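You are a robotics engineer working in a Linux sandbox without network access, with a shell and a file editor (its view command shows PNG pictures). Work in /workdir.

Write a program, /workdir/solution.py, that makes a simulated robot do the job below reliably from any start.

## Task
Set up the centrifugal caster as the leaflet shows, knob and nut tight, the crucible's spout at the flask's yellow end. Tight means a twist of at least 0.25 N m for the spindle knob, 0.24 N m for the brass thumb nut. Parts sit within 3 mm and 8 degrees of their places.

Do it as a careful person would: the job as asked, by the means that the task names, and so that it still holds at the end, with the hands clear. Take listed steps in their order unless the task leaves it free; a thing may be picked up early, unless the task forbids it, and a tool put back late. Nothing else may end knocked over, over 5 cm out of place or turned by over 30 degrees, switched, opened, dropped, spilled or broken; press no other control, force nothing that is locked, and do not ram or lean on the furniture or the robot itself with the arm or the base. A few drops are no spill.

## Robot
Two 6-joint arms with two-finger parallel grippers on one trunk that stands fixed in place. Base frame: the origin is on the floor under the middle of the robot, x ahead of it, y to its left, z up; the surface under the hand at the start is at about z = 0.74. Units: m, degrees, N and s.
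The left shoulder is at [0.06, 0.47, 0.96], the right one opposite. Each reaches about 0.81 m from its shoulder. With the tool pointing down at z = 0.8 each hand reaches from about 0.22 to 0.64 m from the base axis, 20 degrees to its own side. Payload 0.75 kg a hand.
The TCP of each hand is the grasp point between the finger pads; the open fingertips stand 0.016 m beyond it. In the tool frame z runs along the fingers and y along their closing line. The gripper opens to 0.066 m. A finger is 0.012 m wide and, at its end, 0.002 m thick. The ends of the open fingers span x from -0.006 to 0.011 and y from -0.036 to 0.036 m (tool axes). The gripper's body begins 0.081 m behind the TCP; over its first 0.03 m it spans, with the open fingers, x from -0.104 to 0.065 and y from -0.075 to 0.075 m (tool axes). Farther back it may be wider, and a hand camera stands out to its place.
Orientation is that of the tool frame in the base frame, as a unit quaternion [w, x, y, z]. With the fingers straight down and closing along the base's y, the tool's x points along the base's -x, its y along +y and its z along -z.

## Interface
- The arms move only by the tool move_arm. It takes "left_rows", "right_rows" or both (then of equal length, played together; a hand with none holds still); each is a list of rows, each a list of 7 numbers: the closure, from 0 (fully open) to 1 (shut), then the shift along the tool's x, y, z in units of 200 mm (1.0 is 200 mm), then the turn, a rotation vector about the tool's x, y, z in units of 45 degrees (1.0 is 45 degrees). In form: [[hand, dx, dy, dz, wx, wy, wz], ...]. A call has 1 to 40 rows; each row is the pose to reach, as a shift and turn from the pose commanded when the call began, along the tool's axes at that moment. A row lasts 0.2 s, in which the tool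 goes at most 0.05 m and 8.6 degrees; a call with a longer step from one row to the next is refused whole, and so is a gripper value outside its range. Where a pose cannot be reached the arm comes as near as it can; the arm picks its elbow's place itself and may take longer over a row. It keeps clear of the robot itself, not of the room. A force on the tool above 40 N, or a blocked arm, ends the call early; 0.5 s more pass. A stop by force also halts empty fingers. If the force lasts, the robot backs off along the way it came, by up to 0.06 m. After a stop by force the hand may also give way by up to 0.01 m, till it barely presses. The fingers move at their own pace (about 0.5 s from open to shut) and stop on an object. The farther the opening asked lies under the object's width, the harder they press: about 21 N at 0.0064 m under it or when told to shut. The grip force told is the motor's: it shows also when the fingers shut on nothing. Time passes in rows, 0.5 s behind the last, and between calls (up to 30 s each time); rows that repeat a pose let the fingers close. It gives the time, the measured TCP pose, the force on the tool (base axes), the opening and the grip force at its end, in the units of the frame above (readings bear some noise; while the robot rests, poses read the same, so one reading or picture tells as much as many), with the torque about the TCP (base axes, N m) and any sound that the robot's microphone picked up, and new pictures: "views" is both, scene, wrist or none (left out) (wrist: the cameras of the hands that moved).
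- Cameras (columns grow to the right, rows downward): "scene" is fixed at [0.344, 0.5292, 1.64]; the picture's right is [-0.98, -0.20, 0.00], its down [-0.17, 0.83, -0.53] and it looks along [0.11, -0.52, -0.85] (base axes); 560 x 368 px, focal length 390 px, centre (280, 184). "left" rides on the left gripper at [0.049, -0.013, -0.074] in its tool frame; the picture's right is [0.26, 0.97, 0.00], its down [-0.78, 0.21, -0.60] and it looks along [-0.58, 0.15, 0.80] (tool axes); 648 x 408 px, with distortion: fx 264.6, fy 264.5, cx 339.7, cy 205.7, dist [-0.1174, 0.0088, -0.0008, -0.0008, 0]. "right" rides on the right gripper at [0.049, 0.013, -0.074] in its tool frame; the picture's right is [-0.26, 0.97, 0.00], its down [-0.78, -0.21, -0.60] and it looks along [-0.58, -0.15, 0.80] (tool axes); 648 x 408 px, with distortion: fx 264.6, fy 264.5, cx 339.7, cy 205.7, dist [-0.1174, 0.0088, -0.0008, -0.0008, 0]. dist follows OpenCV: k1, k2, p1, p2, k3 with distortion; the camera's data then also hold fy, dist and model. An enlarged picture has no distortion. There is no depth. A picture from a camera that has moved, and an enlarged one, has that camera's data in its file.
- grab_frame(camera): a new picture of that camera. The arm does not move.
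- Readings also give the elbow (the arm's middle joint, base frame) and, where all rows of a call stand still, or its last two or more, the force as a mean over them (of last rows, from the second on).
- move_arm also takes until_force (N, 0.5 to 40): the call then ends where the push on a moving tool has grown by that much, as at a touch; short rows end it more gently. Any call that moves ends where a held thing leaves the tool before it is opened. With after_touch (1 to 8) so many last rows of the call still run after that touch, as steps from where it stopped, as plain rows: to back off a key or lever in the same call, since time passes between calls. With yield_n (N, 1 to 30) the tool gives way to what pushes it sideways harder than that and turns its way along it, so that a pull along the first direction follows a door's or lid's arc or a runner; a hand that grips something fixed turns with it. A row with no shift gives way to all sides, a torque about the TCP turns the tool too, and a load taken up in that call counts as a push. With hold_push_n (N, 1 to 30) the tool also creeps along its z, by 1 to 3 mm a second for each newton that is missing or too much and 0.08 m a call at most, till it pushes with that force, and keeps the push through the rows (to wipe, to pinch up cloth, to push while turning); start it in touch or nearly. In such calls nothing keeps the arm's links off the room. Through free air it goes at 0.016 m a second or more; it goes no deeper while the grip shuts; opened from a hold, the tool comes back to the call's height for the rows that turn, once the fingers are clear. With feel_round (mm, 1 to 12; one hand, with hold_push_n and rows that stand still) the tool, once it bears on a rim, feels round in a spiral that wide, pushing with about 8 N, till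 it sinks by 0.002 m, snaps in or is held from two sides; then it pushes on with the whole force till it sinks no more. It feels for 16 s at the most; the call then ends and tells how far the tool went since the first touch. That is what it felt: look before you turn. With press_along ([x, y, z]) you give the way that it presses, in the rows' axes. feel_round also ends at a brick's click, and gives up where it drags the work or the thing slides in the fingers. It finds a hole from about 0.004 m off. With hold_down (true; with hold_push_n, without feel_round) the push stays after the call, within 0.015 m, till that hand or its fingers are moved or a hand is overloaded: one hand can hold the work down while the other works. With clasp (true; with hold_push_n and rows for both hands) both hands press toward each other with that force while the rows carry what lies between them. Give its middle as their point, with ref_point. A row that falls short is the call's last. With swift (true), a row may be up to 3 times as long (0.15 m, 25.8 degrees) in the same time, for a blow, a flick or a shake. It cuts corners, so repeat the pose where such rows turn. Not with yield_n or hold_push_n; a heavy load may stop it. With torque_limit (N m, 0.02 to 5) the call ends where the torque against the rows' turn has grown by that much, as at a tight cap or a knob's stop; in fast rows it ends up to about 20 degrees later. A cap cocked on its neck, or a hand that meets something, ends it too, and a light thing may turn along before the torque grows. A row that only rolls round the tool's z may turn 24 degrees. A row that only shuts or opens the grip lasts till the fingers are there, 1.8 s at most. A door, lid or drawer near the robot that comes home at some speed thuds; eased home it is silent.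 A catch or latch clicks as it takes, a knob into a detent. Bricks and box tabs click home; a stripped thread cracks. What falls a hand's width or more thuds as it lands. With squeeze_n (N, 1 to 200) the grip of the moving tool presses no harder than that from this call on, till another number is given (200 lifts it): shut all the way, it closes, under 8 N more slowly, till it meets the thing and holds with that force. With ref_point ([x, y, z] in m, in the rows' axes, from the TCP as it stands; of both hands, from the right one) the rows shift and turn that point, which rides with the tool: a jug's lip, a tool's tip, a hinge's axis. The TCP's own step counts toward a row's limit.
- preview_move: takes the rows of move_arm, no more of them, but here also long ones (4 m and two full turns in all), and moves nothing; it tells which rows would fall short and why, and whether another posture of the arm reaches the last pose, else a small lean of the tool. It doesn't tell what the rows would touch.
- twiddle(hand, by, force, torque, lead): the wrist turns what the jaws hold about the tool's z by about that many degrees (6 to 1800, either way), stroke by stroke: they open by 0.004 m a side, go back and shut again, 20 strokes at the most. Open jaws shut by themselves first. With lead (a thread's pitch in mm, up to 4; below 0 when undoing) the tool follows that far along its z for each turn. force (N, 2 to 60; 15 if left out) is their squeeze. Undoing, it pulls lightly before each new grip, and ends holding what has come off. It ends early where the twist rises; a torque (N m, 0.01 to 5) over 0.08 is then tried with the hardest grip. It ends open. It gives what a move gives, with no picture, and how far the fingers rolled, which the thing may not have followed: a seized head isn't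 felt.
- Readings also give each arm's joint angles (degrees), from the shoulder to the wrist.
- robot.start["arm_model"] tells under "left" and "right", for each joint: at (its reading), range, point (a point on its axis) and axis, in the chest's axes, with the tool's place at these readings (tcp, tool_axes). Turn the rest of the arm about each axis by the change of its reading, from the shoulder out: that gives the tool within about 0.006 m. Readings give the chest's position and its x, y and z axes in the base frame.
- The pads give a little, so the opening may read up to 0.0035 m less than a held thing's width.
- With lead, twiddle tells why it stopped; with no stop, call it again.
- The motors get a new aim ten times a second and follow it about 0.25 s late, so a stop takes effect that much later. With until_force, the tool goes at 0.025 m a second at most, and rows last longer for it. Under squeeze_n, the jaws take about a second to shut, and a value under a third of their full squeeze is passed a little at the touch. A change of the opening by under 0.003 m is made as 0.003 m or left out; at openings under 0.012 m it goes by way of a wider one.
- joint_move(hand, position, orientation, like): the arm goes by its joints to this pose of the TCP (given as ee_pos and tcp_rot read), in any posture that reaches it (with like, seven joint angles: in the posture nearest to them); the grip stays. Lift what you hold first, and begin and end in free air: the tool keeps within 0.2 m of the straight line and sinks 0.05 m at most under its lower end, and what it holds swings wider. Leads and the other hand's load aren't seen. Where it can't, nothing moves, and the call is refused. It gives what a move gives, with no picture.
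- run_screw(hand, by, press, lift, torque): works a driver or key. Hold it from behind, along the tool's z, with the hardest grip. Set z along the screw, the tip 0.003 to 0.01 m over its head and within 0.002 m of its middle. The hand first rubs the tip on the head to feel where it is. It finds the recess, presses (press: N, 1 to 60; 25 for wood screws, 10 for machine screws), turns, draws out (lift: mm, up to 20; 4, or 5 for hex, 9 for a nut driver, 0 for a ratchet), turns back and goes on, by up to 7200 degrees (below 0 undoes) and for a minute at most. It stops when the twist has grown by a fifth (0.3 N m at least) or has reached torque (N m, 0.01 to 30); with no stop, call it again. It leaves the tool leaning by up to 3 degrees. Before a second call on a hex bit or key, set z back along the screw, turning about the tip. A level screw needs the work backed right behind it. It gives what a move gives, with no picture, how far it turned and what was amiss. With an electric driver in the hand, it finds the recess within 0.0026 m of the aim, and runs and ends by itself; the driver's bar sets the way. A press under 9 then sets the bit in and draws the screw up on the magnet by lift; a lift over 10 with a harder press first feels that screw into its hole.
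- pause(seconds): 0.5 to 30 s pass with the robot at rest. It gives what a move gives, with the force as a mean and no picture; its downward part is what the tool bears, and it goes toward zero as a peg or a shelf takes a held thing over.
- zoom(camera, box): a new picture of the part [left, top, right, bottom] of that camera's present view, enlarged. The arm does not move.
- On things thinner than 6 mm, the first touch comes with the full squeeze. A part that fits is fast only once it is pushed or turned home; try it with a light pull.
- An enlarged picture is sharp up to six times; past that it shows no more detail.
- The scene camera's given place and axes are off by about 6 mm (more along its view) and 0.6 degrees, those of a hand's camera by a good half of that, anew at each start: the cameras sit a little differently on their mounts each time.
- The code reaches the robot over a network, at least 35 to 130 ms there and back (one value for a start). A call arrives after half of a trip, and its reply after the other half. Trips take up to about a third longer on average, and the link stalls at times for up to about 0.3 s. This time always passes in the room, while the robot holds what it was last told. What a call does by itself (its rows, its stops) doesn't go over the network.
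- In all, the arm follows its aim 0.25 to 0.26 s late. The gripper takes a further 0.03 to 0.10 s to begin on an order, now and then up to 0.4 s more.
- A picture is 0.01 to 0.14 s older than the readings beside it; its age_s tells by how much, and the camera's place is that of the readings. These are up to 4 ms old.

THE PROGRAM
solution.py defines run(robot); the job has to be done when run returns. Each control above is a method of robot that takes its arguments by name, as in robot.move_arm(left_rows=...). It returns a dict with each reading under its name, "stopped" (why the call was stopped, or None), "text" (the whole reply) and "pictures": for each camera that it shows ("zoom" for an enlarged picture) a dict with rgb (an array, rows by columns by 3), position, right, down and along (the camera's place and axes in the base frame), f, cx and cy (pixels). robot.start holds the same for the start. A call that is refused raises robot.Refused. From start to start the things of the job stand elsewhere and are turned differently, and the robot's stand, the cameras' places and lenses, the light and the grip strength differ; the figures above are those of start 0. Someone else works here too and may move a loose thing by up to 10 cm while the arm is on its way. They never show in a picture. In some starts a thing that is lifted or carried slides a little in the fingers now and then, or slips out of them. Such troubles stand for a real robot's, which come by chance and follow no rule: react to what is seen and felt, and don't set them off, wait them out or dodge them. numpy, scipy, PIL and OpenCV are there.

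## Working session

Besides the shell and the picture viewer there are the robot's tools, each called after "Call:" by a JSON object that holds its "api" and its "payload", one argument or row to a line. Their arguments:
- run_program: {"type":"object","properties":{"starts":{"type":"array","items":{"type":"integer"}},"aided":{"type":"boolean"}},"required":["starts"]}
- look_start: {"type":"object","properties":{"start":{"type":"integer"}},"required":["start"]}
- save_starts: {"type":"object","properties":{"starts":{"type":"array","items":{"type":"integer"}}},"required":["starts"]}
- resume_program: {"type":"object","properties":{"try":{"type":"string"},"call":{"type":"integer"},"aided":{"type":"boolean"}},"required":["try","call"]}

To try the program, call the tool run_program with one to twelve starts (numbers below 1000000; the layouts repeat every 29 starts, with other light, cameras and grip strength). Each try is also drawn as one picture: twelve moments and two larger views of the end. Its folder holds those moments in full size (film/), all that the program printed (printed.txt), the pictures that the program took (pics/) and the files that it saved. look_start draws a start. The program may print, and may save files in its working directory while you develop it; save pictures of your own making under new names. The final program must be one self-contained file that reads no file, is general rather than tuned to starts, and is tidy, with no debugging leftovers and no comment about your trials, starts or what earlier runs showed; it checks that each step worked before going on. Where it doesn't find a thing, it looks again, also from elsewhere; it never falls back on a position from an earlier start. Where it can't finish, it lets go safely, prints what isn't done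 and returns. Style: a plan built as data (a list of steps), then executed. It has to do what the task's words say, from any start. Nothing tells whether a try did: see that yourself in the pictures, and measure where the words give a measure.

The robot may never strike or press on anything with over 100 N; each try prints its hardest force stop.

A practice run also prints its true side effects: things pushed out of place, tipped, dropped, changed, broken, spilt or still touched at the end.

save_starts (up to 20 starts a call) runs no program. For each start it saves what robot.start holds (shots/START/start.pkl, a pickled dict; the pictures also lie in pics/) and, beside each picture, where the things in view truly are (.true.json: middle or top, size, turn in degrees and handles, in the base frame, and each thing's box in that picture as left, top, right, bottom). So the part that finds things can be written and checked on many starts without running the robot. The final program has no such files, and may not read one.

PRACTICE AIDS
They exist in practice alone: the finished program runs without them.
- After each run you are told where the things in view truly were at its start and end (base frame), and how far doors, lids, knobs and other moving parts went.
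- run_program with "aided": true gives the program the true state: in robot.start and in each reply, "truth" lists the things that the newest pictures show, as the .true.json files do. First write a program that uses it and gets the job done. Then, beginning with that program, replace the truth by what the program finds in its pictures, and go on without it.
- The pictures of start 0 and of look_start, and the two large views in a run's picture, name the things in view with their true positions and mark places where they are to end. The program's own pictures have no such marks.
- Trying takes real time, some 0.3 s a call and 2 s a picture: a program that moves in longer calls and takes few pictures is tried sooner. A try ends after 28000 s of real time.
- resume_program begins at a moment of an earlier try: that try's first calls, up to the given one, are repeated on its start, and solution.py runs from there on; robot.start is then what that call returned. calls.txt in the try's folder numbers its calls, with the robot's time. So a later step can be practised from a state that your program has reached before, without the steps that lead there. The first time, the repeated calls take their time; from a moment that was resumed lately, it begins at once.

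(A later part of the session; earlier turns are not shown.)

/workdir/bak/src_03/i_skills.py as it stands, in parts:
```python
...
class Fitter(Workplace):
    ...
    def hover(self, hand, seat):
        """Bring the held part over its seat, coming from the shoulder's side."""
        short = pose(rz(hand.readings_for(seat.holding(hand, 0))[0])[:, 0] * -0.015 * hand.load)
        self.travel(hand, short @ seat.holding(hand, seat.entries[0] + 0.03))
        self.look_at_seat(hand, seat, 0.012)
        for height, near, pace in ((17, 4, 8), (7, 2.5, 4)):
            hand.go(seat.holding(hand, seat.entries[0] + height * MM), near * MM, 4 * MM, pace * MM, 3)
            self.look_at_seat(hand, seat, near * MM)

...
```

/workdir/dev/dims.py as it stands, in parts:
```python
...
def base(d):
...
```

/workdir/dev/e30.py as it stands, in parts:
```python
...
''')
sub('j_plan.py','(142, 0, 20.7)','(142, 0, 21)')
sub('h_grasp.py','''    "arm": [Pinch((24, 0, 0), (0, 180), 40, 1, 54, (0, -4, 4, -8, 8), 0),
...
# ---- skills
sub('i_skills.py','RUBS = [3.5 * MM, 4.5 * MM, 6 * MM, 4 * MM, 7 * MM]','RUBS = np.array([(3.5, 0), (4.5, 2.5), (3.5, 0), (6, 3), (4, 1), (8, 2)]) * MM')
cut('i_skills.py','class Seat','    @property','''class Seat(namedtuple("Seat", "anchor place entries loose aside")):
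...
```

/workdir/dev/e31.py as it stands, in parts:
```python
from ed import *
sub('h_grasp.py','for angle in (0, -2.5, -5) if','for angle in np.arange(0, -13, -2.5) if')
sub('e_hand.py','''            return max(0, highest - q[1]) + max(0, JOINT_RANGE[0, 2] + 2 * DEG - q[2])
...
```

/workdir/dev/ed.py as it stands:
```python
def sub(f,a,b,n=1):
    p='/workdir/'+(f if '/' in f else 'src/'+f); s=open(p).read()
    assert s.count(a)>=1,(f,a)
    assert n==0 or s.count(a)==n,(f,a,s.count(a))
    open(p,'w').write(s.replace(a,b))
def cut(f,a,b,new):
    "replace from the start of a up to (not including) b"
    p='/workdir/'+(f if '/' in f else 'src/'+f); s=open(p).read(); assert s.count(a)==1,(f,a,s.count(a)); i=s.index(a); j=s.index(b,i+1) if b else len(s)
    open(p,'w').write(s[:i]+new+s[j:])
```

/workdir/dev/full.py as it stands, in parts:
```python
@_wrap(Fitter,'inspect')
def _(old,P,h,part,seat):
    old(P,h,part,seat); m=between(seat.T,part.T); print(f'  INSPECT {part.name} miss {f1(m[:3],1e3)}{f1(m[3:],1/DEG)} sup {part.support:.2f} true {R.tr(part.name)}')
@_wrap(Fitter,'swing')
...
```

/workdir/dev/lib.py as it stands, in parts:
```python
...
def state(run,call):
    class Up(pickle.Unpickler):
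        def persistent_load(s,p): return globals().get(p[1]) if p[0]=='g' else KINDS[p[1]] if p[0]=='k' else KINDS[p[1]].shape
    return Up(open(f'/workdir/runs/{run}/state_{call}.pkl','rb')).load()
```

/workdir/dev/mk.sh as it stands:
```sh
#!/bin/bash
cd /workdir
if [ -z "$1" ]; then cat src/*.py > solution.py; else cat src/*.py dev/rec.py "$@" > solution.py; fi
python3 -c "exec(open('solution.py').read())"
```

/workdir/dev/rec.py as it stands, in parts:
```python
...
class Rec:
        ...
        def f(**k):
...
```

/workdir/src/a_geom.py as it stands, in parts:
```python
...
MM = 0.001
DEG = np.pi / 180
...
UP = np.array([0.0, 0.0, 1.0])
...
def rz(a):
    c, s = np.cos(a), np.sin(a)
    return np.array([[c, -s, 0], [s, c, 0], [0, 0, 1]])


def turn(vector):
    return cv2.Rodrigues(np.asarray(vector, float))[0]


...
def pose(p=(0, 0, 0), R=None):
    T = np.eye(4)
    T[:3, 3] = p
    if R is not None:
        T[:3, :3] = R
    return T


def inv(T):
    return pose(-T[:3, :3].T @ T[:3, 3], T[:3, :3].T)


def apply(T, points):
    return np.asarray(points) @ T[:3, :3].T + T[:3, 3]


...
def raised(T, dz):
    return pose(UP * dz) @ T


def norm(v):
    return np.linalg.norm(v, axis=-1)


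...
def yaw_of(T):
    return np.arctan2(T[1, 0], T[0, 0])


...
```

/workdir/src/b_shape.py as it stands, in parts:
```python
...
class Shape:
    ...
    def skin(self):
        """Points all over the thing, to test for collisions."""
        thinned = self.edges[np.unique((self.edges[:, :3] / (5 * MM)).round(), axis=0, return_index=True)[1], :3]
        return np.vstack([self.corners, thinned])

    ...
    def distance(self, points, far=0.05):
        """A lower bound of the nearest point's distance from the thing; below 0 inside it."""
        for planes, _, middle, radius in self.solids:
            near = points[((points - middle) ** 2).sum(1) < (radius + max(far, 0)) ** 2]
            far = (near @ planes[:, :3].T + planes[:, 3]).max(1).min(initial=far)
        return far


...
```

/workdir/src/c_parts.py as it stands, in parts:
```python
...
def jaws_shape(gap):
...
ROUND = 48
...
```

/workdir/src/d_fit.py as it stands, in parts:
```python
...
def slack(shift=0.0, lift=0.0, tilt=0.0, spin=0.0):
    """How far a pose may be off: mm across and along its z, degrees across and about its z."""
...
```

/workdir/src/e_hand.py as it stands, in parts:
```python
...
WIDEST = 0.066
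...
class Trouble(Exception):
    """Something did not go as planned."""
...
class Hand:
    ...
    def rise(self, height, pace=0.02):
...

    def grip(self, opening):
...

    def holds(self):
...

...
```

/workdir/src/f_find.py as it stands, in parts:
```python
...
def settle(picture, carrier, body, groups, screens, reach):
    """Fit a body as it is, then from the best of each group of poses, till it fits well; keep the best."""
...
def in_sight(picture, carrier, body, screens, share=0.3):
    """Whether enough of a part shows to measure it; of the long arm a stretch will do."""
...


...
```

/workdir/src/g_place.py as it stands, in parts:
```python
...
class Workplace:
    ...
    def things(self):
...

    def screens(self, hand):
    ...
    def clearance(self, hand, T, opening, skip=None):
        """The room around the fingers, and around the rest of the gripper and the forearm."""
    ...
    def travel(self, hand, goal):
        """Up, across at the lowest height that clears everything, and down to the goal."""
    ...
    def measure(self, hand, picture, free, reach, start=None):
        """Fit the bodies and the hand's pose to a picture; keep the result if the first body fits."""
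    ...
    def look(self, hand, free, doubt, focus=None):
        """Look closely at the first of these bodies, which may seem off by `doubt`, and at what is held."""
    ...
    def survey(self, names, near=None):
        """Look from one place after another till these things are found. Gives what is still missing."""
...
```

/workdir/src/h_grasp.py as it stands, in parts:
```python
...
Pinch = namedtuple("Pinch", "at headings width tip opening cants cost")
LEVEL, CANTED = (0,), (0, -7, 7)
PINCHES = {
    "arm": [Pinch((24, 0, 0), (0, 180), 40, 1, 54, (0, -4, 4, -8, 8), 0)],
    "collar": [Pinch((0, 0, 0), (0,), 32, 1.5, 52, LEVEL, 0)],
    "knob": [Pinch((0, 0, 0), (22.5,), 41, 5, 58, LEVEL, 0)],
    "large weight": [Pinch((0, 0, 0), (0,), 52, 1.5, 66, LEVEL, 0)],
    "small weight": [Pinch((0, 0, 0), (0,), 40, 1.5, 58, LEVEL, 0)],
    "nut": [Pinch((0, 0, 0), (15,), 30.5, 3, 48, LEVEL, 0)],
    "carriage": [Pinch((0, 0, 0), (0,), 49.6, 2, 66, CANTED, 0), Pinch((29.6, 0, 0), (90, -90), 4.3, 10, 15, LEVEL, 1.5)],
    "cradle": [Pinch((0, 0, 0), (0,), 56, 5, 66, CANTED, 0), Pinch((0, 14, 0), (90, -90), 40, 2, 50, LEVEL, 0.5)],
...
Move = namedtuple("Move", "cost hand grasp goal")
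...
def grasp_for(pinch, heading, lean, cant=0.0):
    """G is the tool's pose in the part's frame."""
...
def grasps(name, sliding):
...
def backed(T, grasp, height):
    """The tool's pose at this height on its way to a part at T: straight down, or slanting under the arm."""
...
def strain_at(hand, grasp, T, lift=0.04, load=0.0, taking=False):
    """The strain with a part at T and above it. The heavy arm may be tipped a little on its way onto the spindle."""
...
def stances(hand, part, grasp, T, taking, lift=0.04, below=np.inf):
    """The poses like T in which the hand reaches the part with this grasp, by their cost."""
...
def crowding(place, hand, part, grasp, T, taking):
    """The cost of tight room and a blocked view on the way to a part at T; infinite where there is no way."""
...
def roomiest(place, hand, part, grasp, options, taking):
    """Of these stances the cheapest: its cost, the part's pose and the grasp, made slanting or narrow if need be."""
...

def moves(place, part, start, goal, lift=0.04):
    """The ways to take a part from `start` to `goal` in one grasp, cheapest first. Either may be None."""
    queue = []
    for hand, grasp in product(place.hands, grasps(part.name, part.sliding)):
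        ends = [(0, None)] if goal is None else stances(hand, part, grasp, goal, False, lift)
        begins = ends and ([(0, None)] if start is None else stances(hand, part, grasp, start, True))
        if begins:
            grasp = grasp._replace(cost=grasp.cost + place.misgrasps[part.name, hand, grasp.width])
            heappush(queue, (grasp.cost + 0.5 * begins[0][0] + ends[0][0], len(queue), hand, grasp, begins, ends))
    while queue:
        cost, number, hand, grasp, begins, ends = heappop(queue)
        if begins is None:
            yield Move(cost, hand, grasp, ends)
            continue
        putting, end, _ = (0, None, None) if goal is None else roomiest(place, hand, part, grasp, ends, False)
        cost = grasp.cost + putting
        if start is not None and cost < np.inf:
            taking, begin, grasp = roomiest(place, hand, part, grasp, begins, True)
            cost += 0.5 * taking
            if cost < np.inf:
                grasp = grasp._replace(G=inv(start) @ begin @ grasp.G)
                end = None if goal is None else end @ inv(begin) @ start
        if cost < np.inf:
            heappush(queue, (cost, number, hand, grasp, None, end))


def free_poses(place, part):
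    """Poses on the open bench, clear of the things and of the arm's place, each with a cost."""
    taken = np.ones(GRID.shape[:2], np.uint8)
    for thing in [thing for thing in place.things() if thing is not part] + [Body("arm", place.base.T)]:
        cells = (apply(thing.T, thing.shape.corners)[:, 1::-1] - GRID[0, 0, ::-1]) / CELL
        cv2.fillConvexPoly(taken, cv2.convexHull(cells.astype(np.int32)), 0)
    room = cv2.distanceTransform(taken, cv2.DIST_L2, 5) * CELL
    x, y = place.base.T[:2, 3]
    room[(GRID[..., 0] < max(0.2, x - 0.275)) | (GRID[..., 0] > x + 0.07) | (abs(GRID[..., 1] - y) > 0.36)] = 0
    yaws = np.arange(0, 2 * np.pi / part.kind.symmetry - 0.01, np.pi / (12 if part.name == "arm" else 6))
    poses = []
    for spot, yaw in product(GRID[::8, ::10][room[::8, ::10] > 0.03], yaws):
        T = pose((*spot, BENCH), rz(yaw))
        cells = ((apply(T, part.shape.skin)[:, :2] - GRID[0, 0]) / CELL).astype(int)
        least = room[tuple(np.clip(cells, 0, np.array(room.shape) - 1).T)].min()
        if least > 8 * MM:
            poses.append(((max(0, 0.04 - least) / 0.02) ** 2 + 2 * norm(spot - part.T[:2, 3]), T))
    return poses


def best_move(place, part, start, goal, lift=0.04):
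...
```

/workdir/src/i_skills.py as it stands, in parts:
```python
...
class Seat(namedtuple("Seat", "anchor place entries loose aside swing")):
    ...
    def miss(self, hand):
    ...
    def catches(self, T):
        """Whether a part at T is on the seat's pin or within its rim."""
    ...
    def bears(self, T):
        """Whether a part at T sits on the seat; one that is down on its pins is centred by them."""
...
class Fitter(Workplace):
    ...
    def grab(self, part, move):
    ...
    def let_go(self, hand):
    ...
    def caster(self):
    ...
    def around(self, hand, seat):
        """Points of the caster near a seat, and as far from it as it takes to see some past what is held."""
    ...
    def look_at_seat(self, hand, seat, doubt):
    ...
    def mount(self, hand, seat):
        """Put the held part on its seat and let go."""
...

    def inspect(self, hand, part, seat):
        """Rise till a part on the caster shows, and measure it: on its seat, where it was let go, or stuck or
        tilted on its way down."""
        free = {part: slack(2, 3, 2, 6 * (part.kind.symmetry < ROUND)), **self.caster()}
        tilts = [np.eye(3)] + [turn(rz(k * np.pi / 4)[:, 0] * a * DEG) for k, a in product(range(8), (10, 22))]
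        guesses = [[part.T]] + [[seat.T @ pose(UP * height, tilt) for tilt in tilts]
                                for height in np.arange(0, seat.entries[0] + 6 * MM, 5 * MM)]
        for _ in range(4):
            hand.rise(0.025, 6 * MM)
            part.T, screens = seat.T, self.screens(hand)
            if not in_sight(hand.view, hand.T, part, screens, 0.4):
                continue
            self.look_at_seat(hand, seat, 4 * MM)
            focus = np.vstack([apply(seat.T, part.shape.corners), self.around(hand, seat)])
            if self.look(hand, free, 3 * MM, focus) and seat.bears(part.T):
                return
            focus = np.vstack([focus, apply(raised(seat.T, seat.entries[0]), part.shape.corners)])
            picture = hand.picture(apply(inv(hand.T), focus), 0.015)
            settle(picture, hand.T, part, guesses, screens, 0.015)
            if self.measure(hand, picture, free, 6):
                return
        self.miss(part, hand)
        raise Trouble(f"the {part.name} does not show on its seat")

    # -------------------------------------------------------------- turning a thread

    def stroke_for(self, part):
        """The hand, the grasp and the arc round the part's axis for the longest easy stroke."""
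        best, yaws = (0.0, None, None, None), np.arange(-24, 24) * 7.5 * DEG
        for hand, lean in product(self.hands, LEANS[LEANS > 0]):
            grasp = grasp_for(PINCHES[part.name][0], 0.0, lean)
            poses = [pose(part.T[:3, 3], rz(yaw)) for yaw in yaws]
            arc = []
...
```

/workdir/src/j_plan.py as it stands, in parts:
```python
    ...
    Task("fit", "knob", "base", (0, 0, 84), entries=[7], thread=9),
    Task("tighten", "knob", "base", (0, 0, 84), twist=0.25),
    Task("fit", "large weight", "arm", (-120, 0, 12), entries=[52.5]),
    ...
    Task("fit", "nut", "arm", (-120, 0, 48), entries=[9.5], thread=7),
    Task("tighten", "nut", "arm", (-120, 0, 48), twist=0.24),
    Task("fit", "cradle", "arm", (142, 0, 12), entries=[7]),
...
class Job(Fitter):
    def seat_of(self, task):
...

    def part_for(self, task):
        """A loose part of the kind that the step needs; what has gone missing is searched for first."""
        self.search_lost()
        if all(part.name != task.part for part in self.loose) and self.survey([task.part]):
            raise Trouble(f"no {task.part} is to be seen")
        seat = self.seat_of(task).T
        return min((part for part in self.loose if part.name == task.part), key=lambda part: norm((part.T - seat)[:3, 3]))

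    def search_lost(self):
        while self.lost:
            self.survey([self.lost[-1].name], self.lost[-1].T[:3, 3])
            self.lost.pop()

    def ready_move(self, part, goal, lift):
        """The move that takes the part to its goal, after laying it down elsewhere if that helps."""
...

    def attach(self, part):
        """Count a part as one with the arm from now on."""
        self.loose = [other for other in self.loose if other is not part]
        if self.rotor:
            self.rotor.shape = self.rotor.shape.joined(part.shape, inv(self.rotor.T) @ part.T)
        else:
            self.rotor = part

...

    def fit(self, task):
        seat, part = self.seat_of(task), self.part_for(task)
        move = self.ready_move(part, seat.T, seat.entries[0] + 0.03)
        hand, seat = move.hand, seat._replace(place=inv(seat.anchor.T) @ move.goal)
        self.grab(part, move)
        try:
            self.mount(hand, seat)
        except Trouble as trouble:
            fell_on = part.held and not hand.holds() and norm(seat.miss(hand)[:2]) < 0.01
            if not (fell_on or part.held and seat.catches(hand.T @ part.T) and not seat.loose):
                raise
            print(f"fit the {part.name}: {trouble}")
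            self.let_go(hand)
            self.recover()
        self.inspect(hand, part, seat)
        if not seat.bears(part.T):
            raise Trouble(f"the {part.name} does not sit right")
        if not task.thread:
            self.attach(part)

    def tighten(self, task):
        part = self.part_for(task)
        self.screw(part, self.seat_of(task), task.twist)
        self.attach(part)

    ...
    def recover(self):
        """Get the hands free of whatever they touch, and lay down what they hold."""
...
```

```bash
cd /workdir/dev && cat > t54.py <<'EOF'
from t20 import *
cs=sorted(int(f.split('_')[-1][:-4]) for f in glob.glob('/workdir/runs/030_start42/state_*'))
P=state('030_start42',cs[1])
part=[b for b in P.loose if b.name=='collar'][0]; print(part.T[:3,3],P.base.T[:3,3],P.leaflet.T[:3,3],yaw_of(P.leaflet.T)/DEG)
for b in P.things(): print(b.name,b.T[:2,3].round(3))
h=P.hands[0]
for lean in (20,24,28,32,36,40,48,56):
  for yaw in range(-100,0,5):
    g=grasp_for(PINCHES['collar'][0],0,lean*DEG)._replace(opening=.042)
    A=pose(part.T[:3,3],rz(yaw*DEG)); s=strain_at(h,g,A,0.04,0.05,True)
    if s<np.inf:
        T=backed(A,g,.001); J=jaws_shape(42)
        d={b.name:round(1e3*min(b.shape.distance(apply(inv(b.T)@T,J.skin)),J.distance(apply(inv(T)@b.T,b.shape.skin)))) for b in P.things() if b is not part}
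        print(lean,yaw,round(s,1),np.round(np.array(P.clearance(h,T,g.opening,part))*1e3),{k:v for k,v in d.items() if v<8})
EOF
python3 t54.py
```

```text
[0.6256 0.1065 0.74  ] [0.5186 0.0725 0.74  ] [0.7136 0.0275 0.74  ] 1.5
base [0.519 0.073]
rest [ 0.495 -0.23 ]
leaflet [0.714 0.028]
large weight [0.463 0.272]
large weight [0.55  0.279]
flask [ 0.495 -0.23 ]
arm [0.34  0.093]
knob [0.425 0.374]
small weight [0.643 0.274]
collar [0.626 0.107]
carriage [ 0.529 -0.072]
nut [0.354 0.353]
cradle [ 0.655 -0.108]
crucible [ 0.323 -0.153]
28 -50 1.1 [-3.  4.] {'base': -3}
28 -45 0.9 [-4.  5.] {'base': -4}
28 -40 0.7 [-5.  4.] {'base': -5}
28 -35 0.7 [-5.  4.] {'base': -5}
28 -30 0.6 [-4.  3.] {'base': -4}
28 -25 0.7 [-5.  2.] {'base': -5}
28 -20 0.8 [-4.  3.] {'base': -4}
28 -15 1.0 [-2. -2.] {'base': -2}
32 -60 1.0 [-2.  9.] {'base': -2}
32 -55 0.7 [-4.  4.] {'base': -4}
32 -50 0.5 [-6.  1.] {'base': -6}
32 -45 0.4 [-7.  1.] {'base': -7}
32 -40 0.3 [-8.  1.] {'base': -8}
32 -35 0.2 [-8.  1.] {'base': -8}
32 -30 0.2 [-8.  1.] {'base': -8}
32 -25 0.2 [-8. -3.] {'base': -8}
32 -20 0.3 [-7. -3.] {'base': -7}
32 -15 0.4 [-6. -3.] {'base': -6}
32 -10 0.6 [ -5. -10.] {'base': -5}
32 -5 0.9 [ -3. -10.] {'base': -3}
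36 -65 1.0 [ 0. 11.] {'base': 0}
36 -60 0.7 [-5.  8.] {'base': -5}
36 -55 0.5 [-7.  4.] {'base': -7}
36 -50 0.4 [-9. -1.] {'base': -9}
36 -45 0.4 [-9. -3.] {'base': -9}
36 -40 0.4 [-10.  -3.] {'base': -10}
36 -35 0.4 [-11.  -3.] {'base': -11}
36 -30 0.4 [-10.  -3.] {'base': -10}
36 -25 0.4 [-10.  -7.] {'base': -10}
36 -20 0.3 [-11. -10.] {'base': -11}
36 -15 0.3 [-10. -10.] {'base': -10}
36 -10 0.4 [ -9. -10.] {'base': -9}
36 -5 0.6 [ -7. -14.] {'base': -7}
40 -70 1.2 [ 5. 13.] {'base': 5}
40 -65 0.9 [-0.  8.] {'base': 0}
40 -60 0.7 [-5.  5.] {'base': -5}
40 -55 0.7 [-9.  3.] {'base': -9}
40 -50 0.8 [-13.  -1.] {'base': -13}
40 -45 0.9 [-13.  -6.] {'base': -13}
40 -40 1.0 [-13.  -5.] {'base': -13}
40 -35 1.0 [-14.  -6.] {'base': -14}
40 -30 1.0 [-14.  -5.] {'base': -14}
40 -25 0.9 [-14.  -9.] {'base': -14}
40 -20 0.8 [-14. -17.] {'base': -14}
40 -15 0.7 [-13. -17.] {'base': -13}
40 -10 0.6 [-13. -17.] {'base': -13}
40 -5 0.6 [-11. -17.] {'base': -11}
48 -70 1.3 [ 4. 12.] {'base': 4}
48 -65 1.3 [-1.  6.] {'base': -1}
48 -60 1.5 [-6.  1.] {'base': -6}
48 -55 1.9 [-10.  -4.] {'base': -10}
48 -50 2.3 [-14.  -6.] {'base': -14}
48 -45 2.8 [-19.  -7.] {'base': -19}
48 -20 2.6 [-19. -18.] {'base': -19}
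48 -15 2.1 [-19. -19.] {'base': -19}
48 -10 1.7 [-18. -19.] {'base': -18}
48 -5 1.3 [-14. -19.] {'base': -14}
56 -70 1.9 [3. 4.] {'base': 3}
56 -65 2.2 [-1.  4.] {'base': -1}
56 -60 2.6 [-6. -1.] {'base': -6}
56 -55 3.2 [-10.  -7.] {'base': -10}
56 -50 4.1 [-14. -15.] {'base': -14}
56 -45 5.2 [-14. -17.] {'base': -14}
56 -20 4.9 [-18. -20.] {'base': -18}
56 -15 3.8 [-18. -19.] {'base': -18}
56 -10 2.9 [-18. -21.] {'base': -18}
56 -5 2.3 [-18. -20.] {'base': -18}
```

```bash
cd /workdir/dev && cat > t54.py <<'EOF'
from t20 import *
cs=sorted(int(f.split('_')[-1][:-4]) for f in glob.glob('/workdir/runs/030_start42/state_*'))
P=state('030_start42',cs[1])
part=[b for b in P.loose if b.name=='collar'][0]
for h in P.hands:
 for tip in (1.5,4):
  for cant in (-14,-7,0,7,14):
   for lean in (20,24,28,32,36,40,44,48):
    out=[]
    for yaw in np.arange(-110,110,2.5):
        g=grasp_for(PINCHES['collar'][0]._replace(opening=42,tip=tip),0,lean*DEG,cant*DEG)
        A=pose(part.T[:3,3],rz(yaw*DEG)); s=strain_at(h,g,A,0.04,0.05,True)
        if s<np.inf and crowding(P,h,part,g,A,True)<np.inf: out.append(yaw)
    if out: print(h.side,tip,cant,lean,out)
EOF
python3 t54.py | sed 's/np.float64//g' | cut -c1-200
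```

```text
left 1.5 -14 24 [(-25.0), (-22.5), (-20.0), (-17.5), (-15.0), (-12.5), (-10.0), (-7.5), (-5.0), (-2.5), (0.0)]
left 1.5 -14 28 [(-37.5), (-35.0), (-32.5), (-30.0), (-27.5), (-25.0), (-22.5), (-20.0), (-17.5), (-15.0), (-12.5)]
left 1.5 -14 32 [(-45.0), (-42.5), (-40.0), (-37.5), (-35.0), (-32.5), (-30.0), (-27.5), (-25.0), (-22.5), (-20.0), (-17.5), (-15.0), (-12.5)]
left 1.5 -14 36 [(-52.5), (-50.0), (-47.5), (-45.0), (-42.5), (-40.0), (-37.5), (-35.0), (-32.5), (-30.0), (-27.5), (-25.0), (-22.5)]
left 1.5 -14 40 [(-57.5), (-55.0), (-52.5), (-50.0), (-47.5), (-45.0), (-42.5), (-40.0), (-37.5), (-35.0)]
left 1.5 -14 44 [(-60.0), (-57.5), (-55.0), (-52.5), (-50.0), (-47.5), (-45.0), (-42.5)]
left 1.5 -14 48 [(-62.5), (-60.0), (-57.5), (-55.0), (-52.5)]
left 1.5 -7 24 [(-20.0), (-17.5), (-15.0)]
left 1.5 -7 28 [(-42.5), (-40.0), (-37.5), (-35.0), (-32.5), (-30.0), (-25.0), (-22.5), (-20.0), (-17.5), (-15.0)]
left 1.5 -7 32 [(-52.5), (-50.0), (-47.5), (-45.0), (-42.5), (-40.0), (-37.5)]
left 1.5 -7 36 [(-60.0), (-57.5), (-55.0), (-52.5)]
left 1.5 -7 40 [(-62.5), (-60.0), (-57.5)]
left 1.5 -7 44 [(-65.0), (-62.5), (-60.0)]
left 1.5 -7 48 [(-67.5), (-65.0), (-62.5)]
left 1.5 0 36 [(-67.5)]
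left 1.5 0 40 [(-70.0), (-67.5)]
left 1.5 0 44 [(-72.5), (-70.0), (-67.5)]
left 1.5 0 48 [(-72.5), (-70.0), (-67.5)]
left 1.5 7 32 [(-75.0), (-72.5)]
left 1.5 7 36 [(-80.0), (-77.5), (-75.0), (-72.5)]
left 1.5 7 40 [(-80.0), (-77.5), (-75.0), (-72.5)]
left 1.5 7 44 [(-80.0), (-77.5), (-75.0), (-72.5)]
left 1.5 7 48 [(-80.0), (-77.5), (-75.0), (-72.5)]
left 1.5 14 24 [(-85.0), (-82.5), (-80.0)]
left 1.5 14 28 [(-87.5), (-85.0), (-82.5), (-80.0)]
left 1.5 14 32 [(-90.0), (-87.5), (-85.0), (-82.5), (-80.0)]
left 1.5 14 36 [(-90.0), (-87.5), (-85.0), (-82.5), (-80.0)]
left 1.5 14 40 [(-90.0), (-87.5), (-85.0), (-82.5), (-80.0)]
left 1.5 14 44 [(-87.5), (-85.0), (-82.5), (-80.0)]
left 1.5 14 48 [(-87.5), (-85.0), (-82.5), (-80.0), (-77.5)]
left 4 -14 24 [(-25.0), (-22.5), (-20.0), (-17.5), (-15.0), (-12.5), (-10.0), (-7.5), (-5.0), (-2.5), (0.0), (2.5), (5.0)]
left 4 -14 28 [(-37.5), (-35.0), (-32.5), (-30.0), (-27.5), (-25.0), (-22.5), (-20.0), (-17.5), (-15.0), (-12.5), (-10.0)]
left 4 -14 32 [(-47.5), (-45.0), (-42.5), (-40.0), (-37.5), (-35.0), (-32.5), (-30.0), (-27.5), (-25.0), (-22.5), (-20.0), (-17.5), (-15.0), (-12.5)]
left 4 -14 36 [(-52.5), (-50.0), (-47.5), (-45.0), (-42.5), (-40.0), (-37.5), (-35.0), (-32.5), (-30.0), (-27.5), (-25.0), (-22.5), (-20.0)]
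left 4 -14 40 [(-57.5), (-55.0), (-52.5), (-50.0), (-47.5), (-45.0), (-42.5), (-40.0), (-37.5), (-35.0), (-32.5)]
left 4 -14 44 [(-60.0), (-57.5), (-55.0), (-52.5), (-50.0), (-47.5), (-45.0), (-42.5), (-40.0), (-37.5), (-35.0)]
left 4 -14 48 [(-62.5), (-60.0), (-57.5), (-55.0), (-52.5), (-50.0), (-47.5)]
left 4 -7 24 [(-22.5), (-20.0), (-17.5), (-15.0), (-12.5), (-10.0)]
left 4 -7 28 [(-45.0), (-42.5), (-40.0), (-37.5), (-35.0), (-32.5), (-30.0), (-27.5), (-25.0), (-22.5), (-20.0), (-17.5), (-15.0)]
left 4 -7 32 [(-52.5), (-50.0), (-47.5), (-45.0), (-42.5), (-40.0), (-37.5), (-35.0), (-17.5)]
left 4 -7 36 [(-60.0), (-57.5), (-55.0), (-52.5), (-50.0), (-47.5), (-45.0), (-42.5), (-40.0)]
left 4 -7 40 [(-62.5), (-60.0), (-57.5), (-55.0), (-52.5)]
left 4 -7 44 [(-67.5), (-65.0), (-62.5), (-60.0)]
left 4 -7 48 [(-67.5), (-65.0), (-62.5), (-60.0)]
left 4 0 32 [(-62.5)]
left 4 0 36 [(-67.5), (-65.0)]
left 4 0 40 [(-72.5), (-70.0), (-67.5), (-65.0)]
left 4 0 44 [(-72.5), (-70.0), (-67.5)]
left 4 0 48 [(-75.0), (-72.5), (-70.0), (-67.5)]
left 4 7 28 [(-70.0)]
left 4 7 32 [(-77.5), (-75.0), (-72.5), (-70.0)]
left 4 7 36 [(-80.0), (-77.5), (-75.0), (-72.5), (-70.0)]
left 4 7 40 [(-80.0), (-77.5), (-75.0), (-72.5), (-70.0)]
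left 4 7 44 [(-80.0), (-77.5), (-75.0), (-72.5)]
left 4 7 48 [(-80.0), (-77.5), (-75.0), (-72.5)]
left 4 14 24 [(-85.0), (-82.5), (-80.0), (-77.5)]
left 4 14 28 [(-87.5), (-85.0), (-82.5), (-80.0), (-77.5)]
left 4 14 32 [(-90.0), (-87.5), (-85.0), (-82.5), (-80.0), (-77.5)]
left 4 14 36 [(-90.0), (-87.5), (-85.0), (-82.5), (-80.0), (-77.5)]
left 4 14 40 [(-90.0), (-87.5), (-85.0), (-82.5), (-80.0), (-77.5)]
left 4 14 44 [(-90.0), (-87.5), (-85.0), (-82.5), (-80.0), (-77.5)]
left 4 14 48 [(-87.5), (-85.0), (-82.5), (-80.0), (-77.5)]
```

```bash
cd /workdir && cat > /tmp/e2.py <<'EOF'
import sys; sys.path.insert(0,'/workdir/dev')
from ed import *
cut('h_grasp.py','PINCHES = {','    "carriage"','''

def disc_pinches(heading, width, tip, opening, cant):
    """A level pinch, and a narrow, canted one for tight places."""
    level = Pinch((0, 0, 0), (heading,), width, tip, opening, LEVEL, 0)
    return [level, level._replace(opening=width + 10, cants=(-cant, cant), cost=2)]


PINCHES = {
    "arm": [Pinch((24, 0, 0), (0, 180), 40, 1, 54, (0, -4, 4, -8, 8), 0)],
    "collar": disc_pinches(0, 32, 1.5, 52, 7),
    "knob": disc_pinches(22.5, 41, 5, 58, 7),
    "large weight": disc_pinches(0, 52, 1.5, 66, 4),
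    "small weight": disc_pinches(0, 40, 1.5, 58, 5),
    "nut": disc_pinches(15, 30.5, 3, 48, 7),
''')
cut('h_grasp.py','def moves(','def free_poses','''def moves(place, part, start, goal, lift=0.04):
    """The ways to take a part from `start` to `goal` in one grasp, cheapest first. Either may be None."""
    def estimates(hand, grasp):
        """Ever closer lower bounds of the cost, and with the last one the move."""
        cost = grasp.cost + place.misgrasps[part.name, hand, grasp.width]
        yield cost, None
        ends = [(0, None)] if goal is None else stances(hand, part, grasp, goal, False, lift)
        begins = ends and ([(0, None)] if start is None else stances(hand, part, grasp, start, True))
        yield cost + (0.5 * begins[0][0] + ends[0][0] if begins else np.inf), None
        putting, end, _ = (0, None, None) if goal is None else roomiest(place, hand, part, grasp, ends, False)
        yield cost + putting + 0.5 * begins[0][0], None
        taking, begin, grasp = (0, None, grasp) if start is None else roomiest(place, hand, part, grasp, begins, True)
        alike = np.eye(4) if begin is None else inv(start) @ begin
        cost += putting + 0.5 * taking
        yield cost, Move(cost, hand, grasp._replace(G=alike @ grasp.G), None if goal is None else end @ inv(alike))

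    queue = [(0, number, None, estimates(*choice))
             for number, choice in enumerate(product(place.hands, grasps(part.name, part.sliding)))]
    while queue and queue[0][0] < np.inf:
        _, number, move, further = heappop(queue)
        if move:
            yield move
        else:
            cost, move = next(further)
            heappush(queue, (cost, number, move, further))


''')
EOF
python3 /tmp/e2.py && dev/mk.sh dev/full.py && cd dev && python3 t53.py | cut -c1-300 | head -3; python3 t20.py 13 3 10 | cut -c1-900; sed -n 1,60p sim.py
```

```text
[0.6256 0.1065 0.74  ] [0.5186 0.0725 0.74  ] [0.7136 0.0275 0.74  ] 1.5
['l4.8 w32 l28 c-7', 'l4.9 w32 l24 c-7', 'l4.9 w32 l36 c7', 'l5.1 w32 l32 c-7', 'l5.1 w32 l40 c-7']
l1.3 w32 l32 -63 [[-3.0, 11.0], [8.0, 20.0], [20.0, 20.0]]
13 [0.505 0.055] <carriage r1.8 w50 l12 to [ 0.4  -0.15] y150> | <cradle r1.2 w40 l28 to [ 0.36 -0.05] y90> 8s
3 [0.555 0.005] <large weight l1.0 w52 l32 to [ 0.42 -0.03] y-150> <carriage r0.6 w50 l12 to [ 0.58 -0.28] y0> | arm r6.2 w40 l40 c-4; [l l40 82] <flask r3.3 w50 l-12 to [ 0.4  -0.08] y-90> 10s
10 [0.605 0.055] <small weight l0.3 w40 l20 to [0.6  0.27] y-60> | slide <arm r48.3 w40 l16 to [ 0.42 -0.1 ] y172> <arm r7.7 w40 l24 to [0.46 0.07] y-105> arm l14.0 w40 l43 c8; [l l40 75] cradle r12.8 w56 l36 c-7; carriage r5.4 w4 l48; <crucible r1.6 w38 l8 to [ 0.44 -0.28] y180> crucible r7.2 w53 l48; <flask r3.7 w50 l8 to [ 0.46 -0.25] y120> flask r7.0 w50 l40 c-8; 11s
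from lib import *
from tr import truth
OLD=pickle.load(open('/workdir/dev/bases.pkl','rb'))
def base_of(i):
    o=OLD[i][:2,3]; return np.round((o-0.005)/0.05)*0.05+0.005
if 0:
  for i in range(29):
    T=truth(i)+(truth(i+29) if i<11 else []); r=[t['centre'][1] for t in T if 'ring' in t['name']]
    print(i,OLD[i][:2,3].round(3),base_of(i),round(max(r)+0.47,3) if r else None,len([t for t in truth(i) if t['name'] in KIND]))
BASES={i:base_of(i) for i in range(29)}; BASES.update({10:(.605,.055),19:(.605,.005),20:(.555,.055),21:(.505,-.095),24:(.455,-.095),17:(.505,.055)})
def fake(i,base=None):
    st=pickle.load(open(f'/workdir/shots/{i}/start.pkl','rb')); P=Job(NS(start=st))
    P.base=Body('base',pose((*(BASES[i] if base is None else base),BENCH),rz(-90*DEG)))
    P.loose=[Body(KIND[t['name']],tpose(t)) for t in truth(i) if t['name'] in KIND]
    if i==13: P.loose.append(Body('collar',pose((0.4,0.2,BENCH))))
    f=[b for b in P.loose if b.name=='flask'][0]; P.rest=Body('rest',flattened(f.T),shape=Shape(8).box(-35, 35, -36, 36, 0, 12))
    if os.path.exists('/workdir/dev/leaf.pkl'): P.leaflet=Body('leaflet',pickle.load(open('/workdir/dev/leaf.pkl','rb'))[i],shape=LEAFLET)
    return P
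def gs(m):
    G=m.goal@m.grasp.G; z=G[:3,2]; y=G[:3,1]
    return f"{m.hand.side[0]}{m.cost:.1f} w{m.grasp.width*1e3:.0f} l{np.arcsin(-G[2,0])/DEG:.0f}"+(f" c{np.arcsin(y[2])/DEG:.0f}" if abs(y[2])>.02 else '')+(f" s{m.grasp.slant}" if m.grasp.slant else '')
```

```bash
cd /workdir && cat > /tmp/e3.py <<'EOF'
import sys; sys.path.insert(0,'/workdir/dev')
from ed import *
cut('i_skills.py','    def inspect(','    # -------------------------------------------------------------- turning','''    def inspect(self, hand, part, seat, pinned=False):
        """Rise till a part on the caster shows, and measure it: on its seat, where it was let go, or stuck or
        tilted on its way down. Of one that was let go down on its pins, fewer edges will do."""
        free = {part: slack(2, 3, 2, 6 * (part.kind.symmetry < ROUND)), **self.caster()}
        tilts = [np.eye(3)] + [turn(rz(k * np.pi / 4)[:, 0] * a * DEG) for k, a in product(range(8), (10, 22))]
        guesses = [[part.T]] + [[seat.T @ pose(UP * height, tilt) for tilt in tilts]
                                for height in np.arange(0, seat.entries[0] + 6 * MM, 5 * MM)]
        for _ in range(4):
            hand.rise(0.025, 6 * MM)
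            part.T, screens = seat.T, self.screens(hand)
            if not in_sight(hand.view, hand.T, part, screens, 0.4):
                continue
            self.look_at_seat(hand, seat, 4 * MM)
            focus = np.vstack([apply(seat.T, part.shape.corners), self.around(hand, seat)])
            if (self.look(hand, free, 3 * MM, focus) or pinned and part.support > 0.35) and seat.bears(part.T):
                return
            focus = np.vstack([focus, apply(raised(seat.T, seat.entries[0]), part.shape.corners)])
            picture = hand.picture(apply(inv(hand.T), focus), 0.015)
            settle(picture, hand.T, part, guesses, screens, 0.015)
            above = apply(inv(seat.T) @ part.T, part.shape.corners)[:, 2].min() > (-12 if seat.loose else -4) * MM
            if above and self.measure(hand, picture, free, 6):
                return
        part.T = seat.T
        self.miss(part, hand)
        raise Trouble(f"the {part.name} does not show on its seat")

    def search_seat(self, part, seat):
        """Look whether a part that has gone missing is on its seat."""
        _, hand, grasp, goal = best_move(self, part, None, seat.T)
        if hand:
            hand.grip(WIDEST)
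            self.travel(hand, backed(goal, grasp, seat.entries[0] + 0.01))
            self.look_at_seat(hand, seat, 0.012)
            self.lost.remove(part)
            self.loose.append(part)
            with suppress(Trouble):
                self.inspect(hand, part, seat)

''')
cut('j_plan.py','    def part_for(','    def search_lost','''    def part_for(self, task):
        """A loose part of the kind that the step needs; what has gone missing is searched for first."""
        seat = self.seat_of(task)
        for part in [part for part in self.lost if part.name == task.part and norm((part.T - seat.T)[:2, 3]) < 0.05]:
            self.search_seat(part, seat)
        self.search_lost()
        if all(part.name != task.part for part in self.loose) and self.survey([task.part]):
            raise Trouble(f"no {task.part} is to be seen")
        return min((part for part in self.loose if part.name == task.part),
                   key=lambda part: norm((part.T - seat.T)[:3, 3]))

''')
cut('j_plan.py','    def fit(self','    def tighten','''    def fit(self, task):
        seat, part = self.seat_of(task), self.part_for(task)
        if not seat.bears(part.T):
            self.put_on(part, seat)
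        if not task.thread:
            self.attach(part)

''')
sub('j_plan.py','''    def attach(self, part):''','''    def put_on(self, part, seat):
        """Take a part to its seat and see that it sits there."""
        move = self.ready_move(part, seat.T, seat.entries[0] + 0.03)
        hand, seat = move.hand, seat._replace(place=inv(seat.anchor.T) @ move.goal)
        self.grab(part, move)
        try:
            self.mount(hand, seat)
        except Trouble as trouble:
            fell_on = part.held and not hand.holds() and norm(seat.miss(hand)[:2]) < 0.01
            if not (fell_on or part.held and seat.catches(hand.T @ part.T) and not seat.loose):
                raise
            print(f"fit the {part.name}: {trouble}")
            self.let_go(hand)
            self.recover()
        self.inspect(hand, part, seat, seat.bears(part.T) and not seat.loose)
        if not seat.bears(part.T):
            raise Trouble(f"the {part.name} does not sit right")

    def attach(self, part):''')
sub('j_plan.py','(0, 0, 84), twist=0.25','(0, 0, 84), entries=[16], twist=0.25')
sub('j_plan.py','(-120, 0, 48), twist=0.24','(-120, 0, 48), entries=[16.5], twist=0.24')
sub('dev/full.py','''def _(old,P,h,part,seat):
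    old(P,h,part,seat);''','''def _(old,P,h,part,seat,*a):
    old(P,h,part,seat,*a);''')
EOF
python3 /tmp/e3.py && dev/mk.sh dev/full.py && grep -n "INSPECT" runs/030*/log.txt | awk '{print $3,$4,$(NF>0?0:0)}' | sed 's/true.*//' | grep -o "INSPECT.*" | awk '{n=$2; if($3=="weight") n=n"W"; s[n]=s[n]" "$NF} END{for(k in s) print k, s[k]}'
```

```text
largeW  0.83 0.81 0.90 0.67 0.86 0.93 0.88 0.84 0.85 0.82 0.84 0.61 0.83 0.81 0.81 0.75 0.91 0.76
cradle  0.87 0.85 0.97 0.93 0.90 0.93 0.95 0.91
flask  0.73 0.76 0.80 0.92 0.89 0.77 0.87 0.85
nut  0.94 0.98 0.95 0.96 0.96 0.93 0.95 0.98
carriage  0.83 0.86 0.87 0.82 0.78 0.81 0.90 0.80
smallW  0.79 0.77 0.96 0.68 0.87 0.74 0.81 0.86
crucible  0.90 0.83 0.90 0.89 0.79 0.84 0.85 0.87
arm  0.89 0.88 0.86 0.85 0.81 0.79 0.88 0.81 0.89 0.88
knob  0.92 0.82 0.95 0.93 0.93 0.93 0.97 0.92 0.92
collar  0.95 0.85 0.95 0.85 0.92 0.94 0.92 0.94 0.83
```

```bash
cd /workdir && cat > /tmp/e4.py <<'EOF'
import sys; sys.path.insert(0,'/workdir/dev')
from ed import *
sub('i_skills.py','''            above = apply(inv(seat.T) @ part.T, part.shape.corners)[:, 2].min() > (-12 if seat.loose else -4) * MM
            if above and self.measure(hand, picture, free, 6):
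''','''            foot = apply(inv(seat.T) @ part.T, part.shape.skin[norm(part.shape.skin) < 0.04])
            if foot[:, 2].min() > -3.5 * MM and self.measure(hand, picture, free, 6):
''')
sub('i_skills.py','seat.entries[0] + 0.01))\n            self.look_at_seat','seat.entries[0] + 0.03))\n            self.look_at_seat')
EOF
python3 /tmp/e4.py && dev/mk.sh dev/full.py
```

```text
(no output)
```

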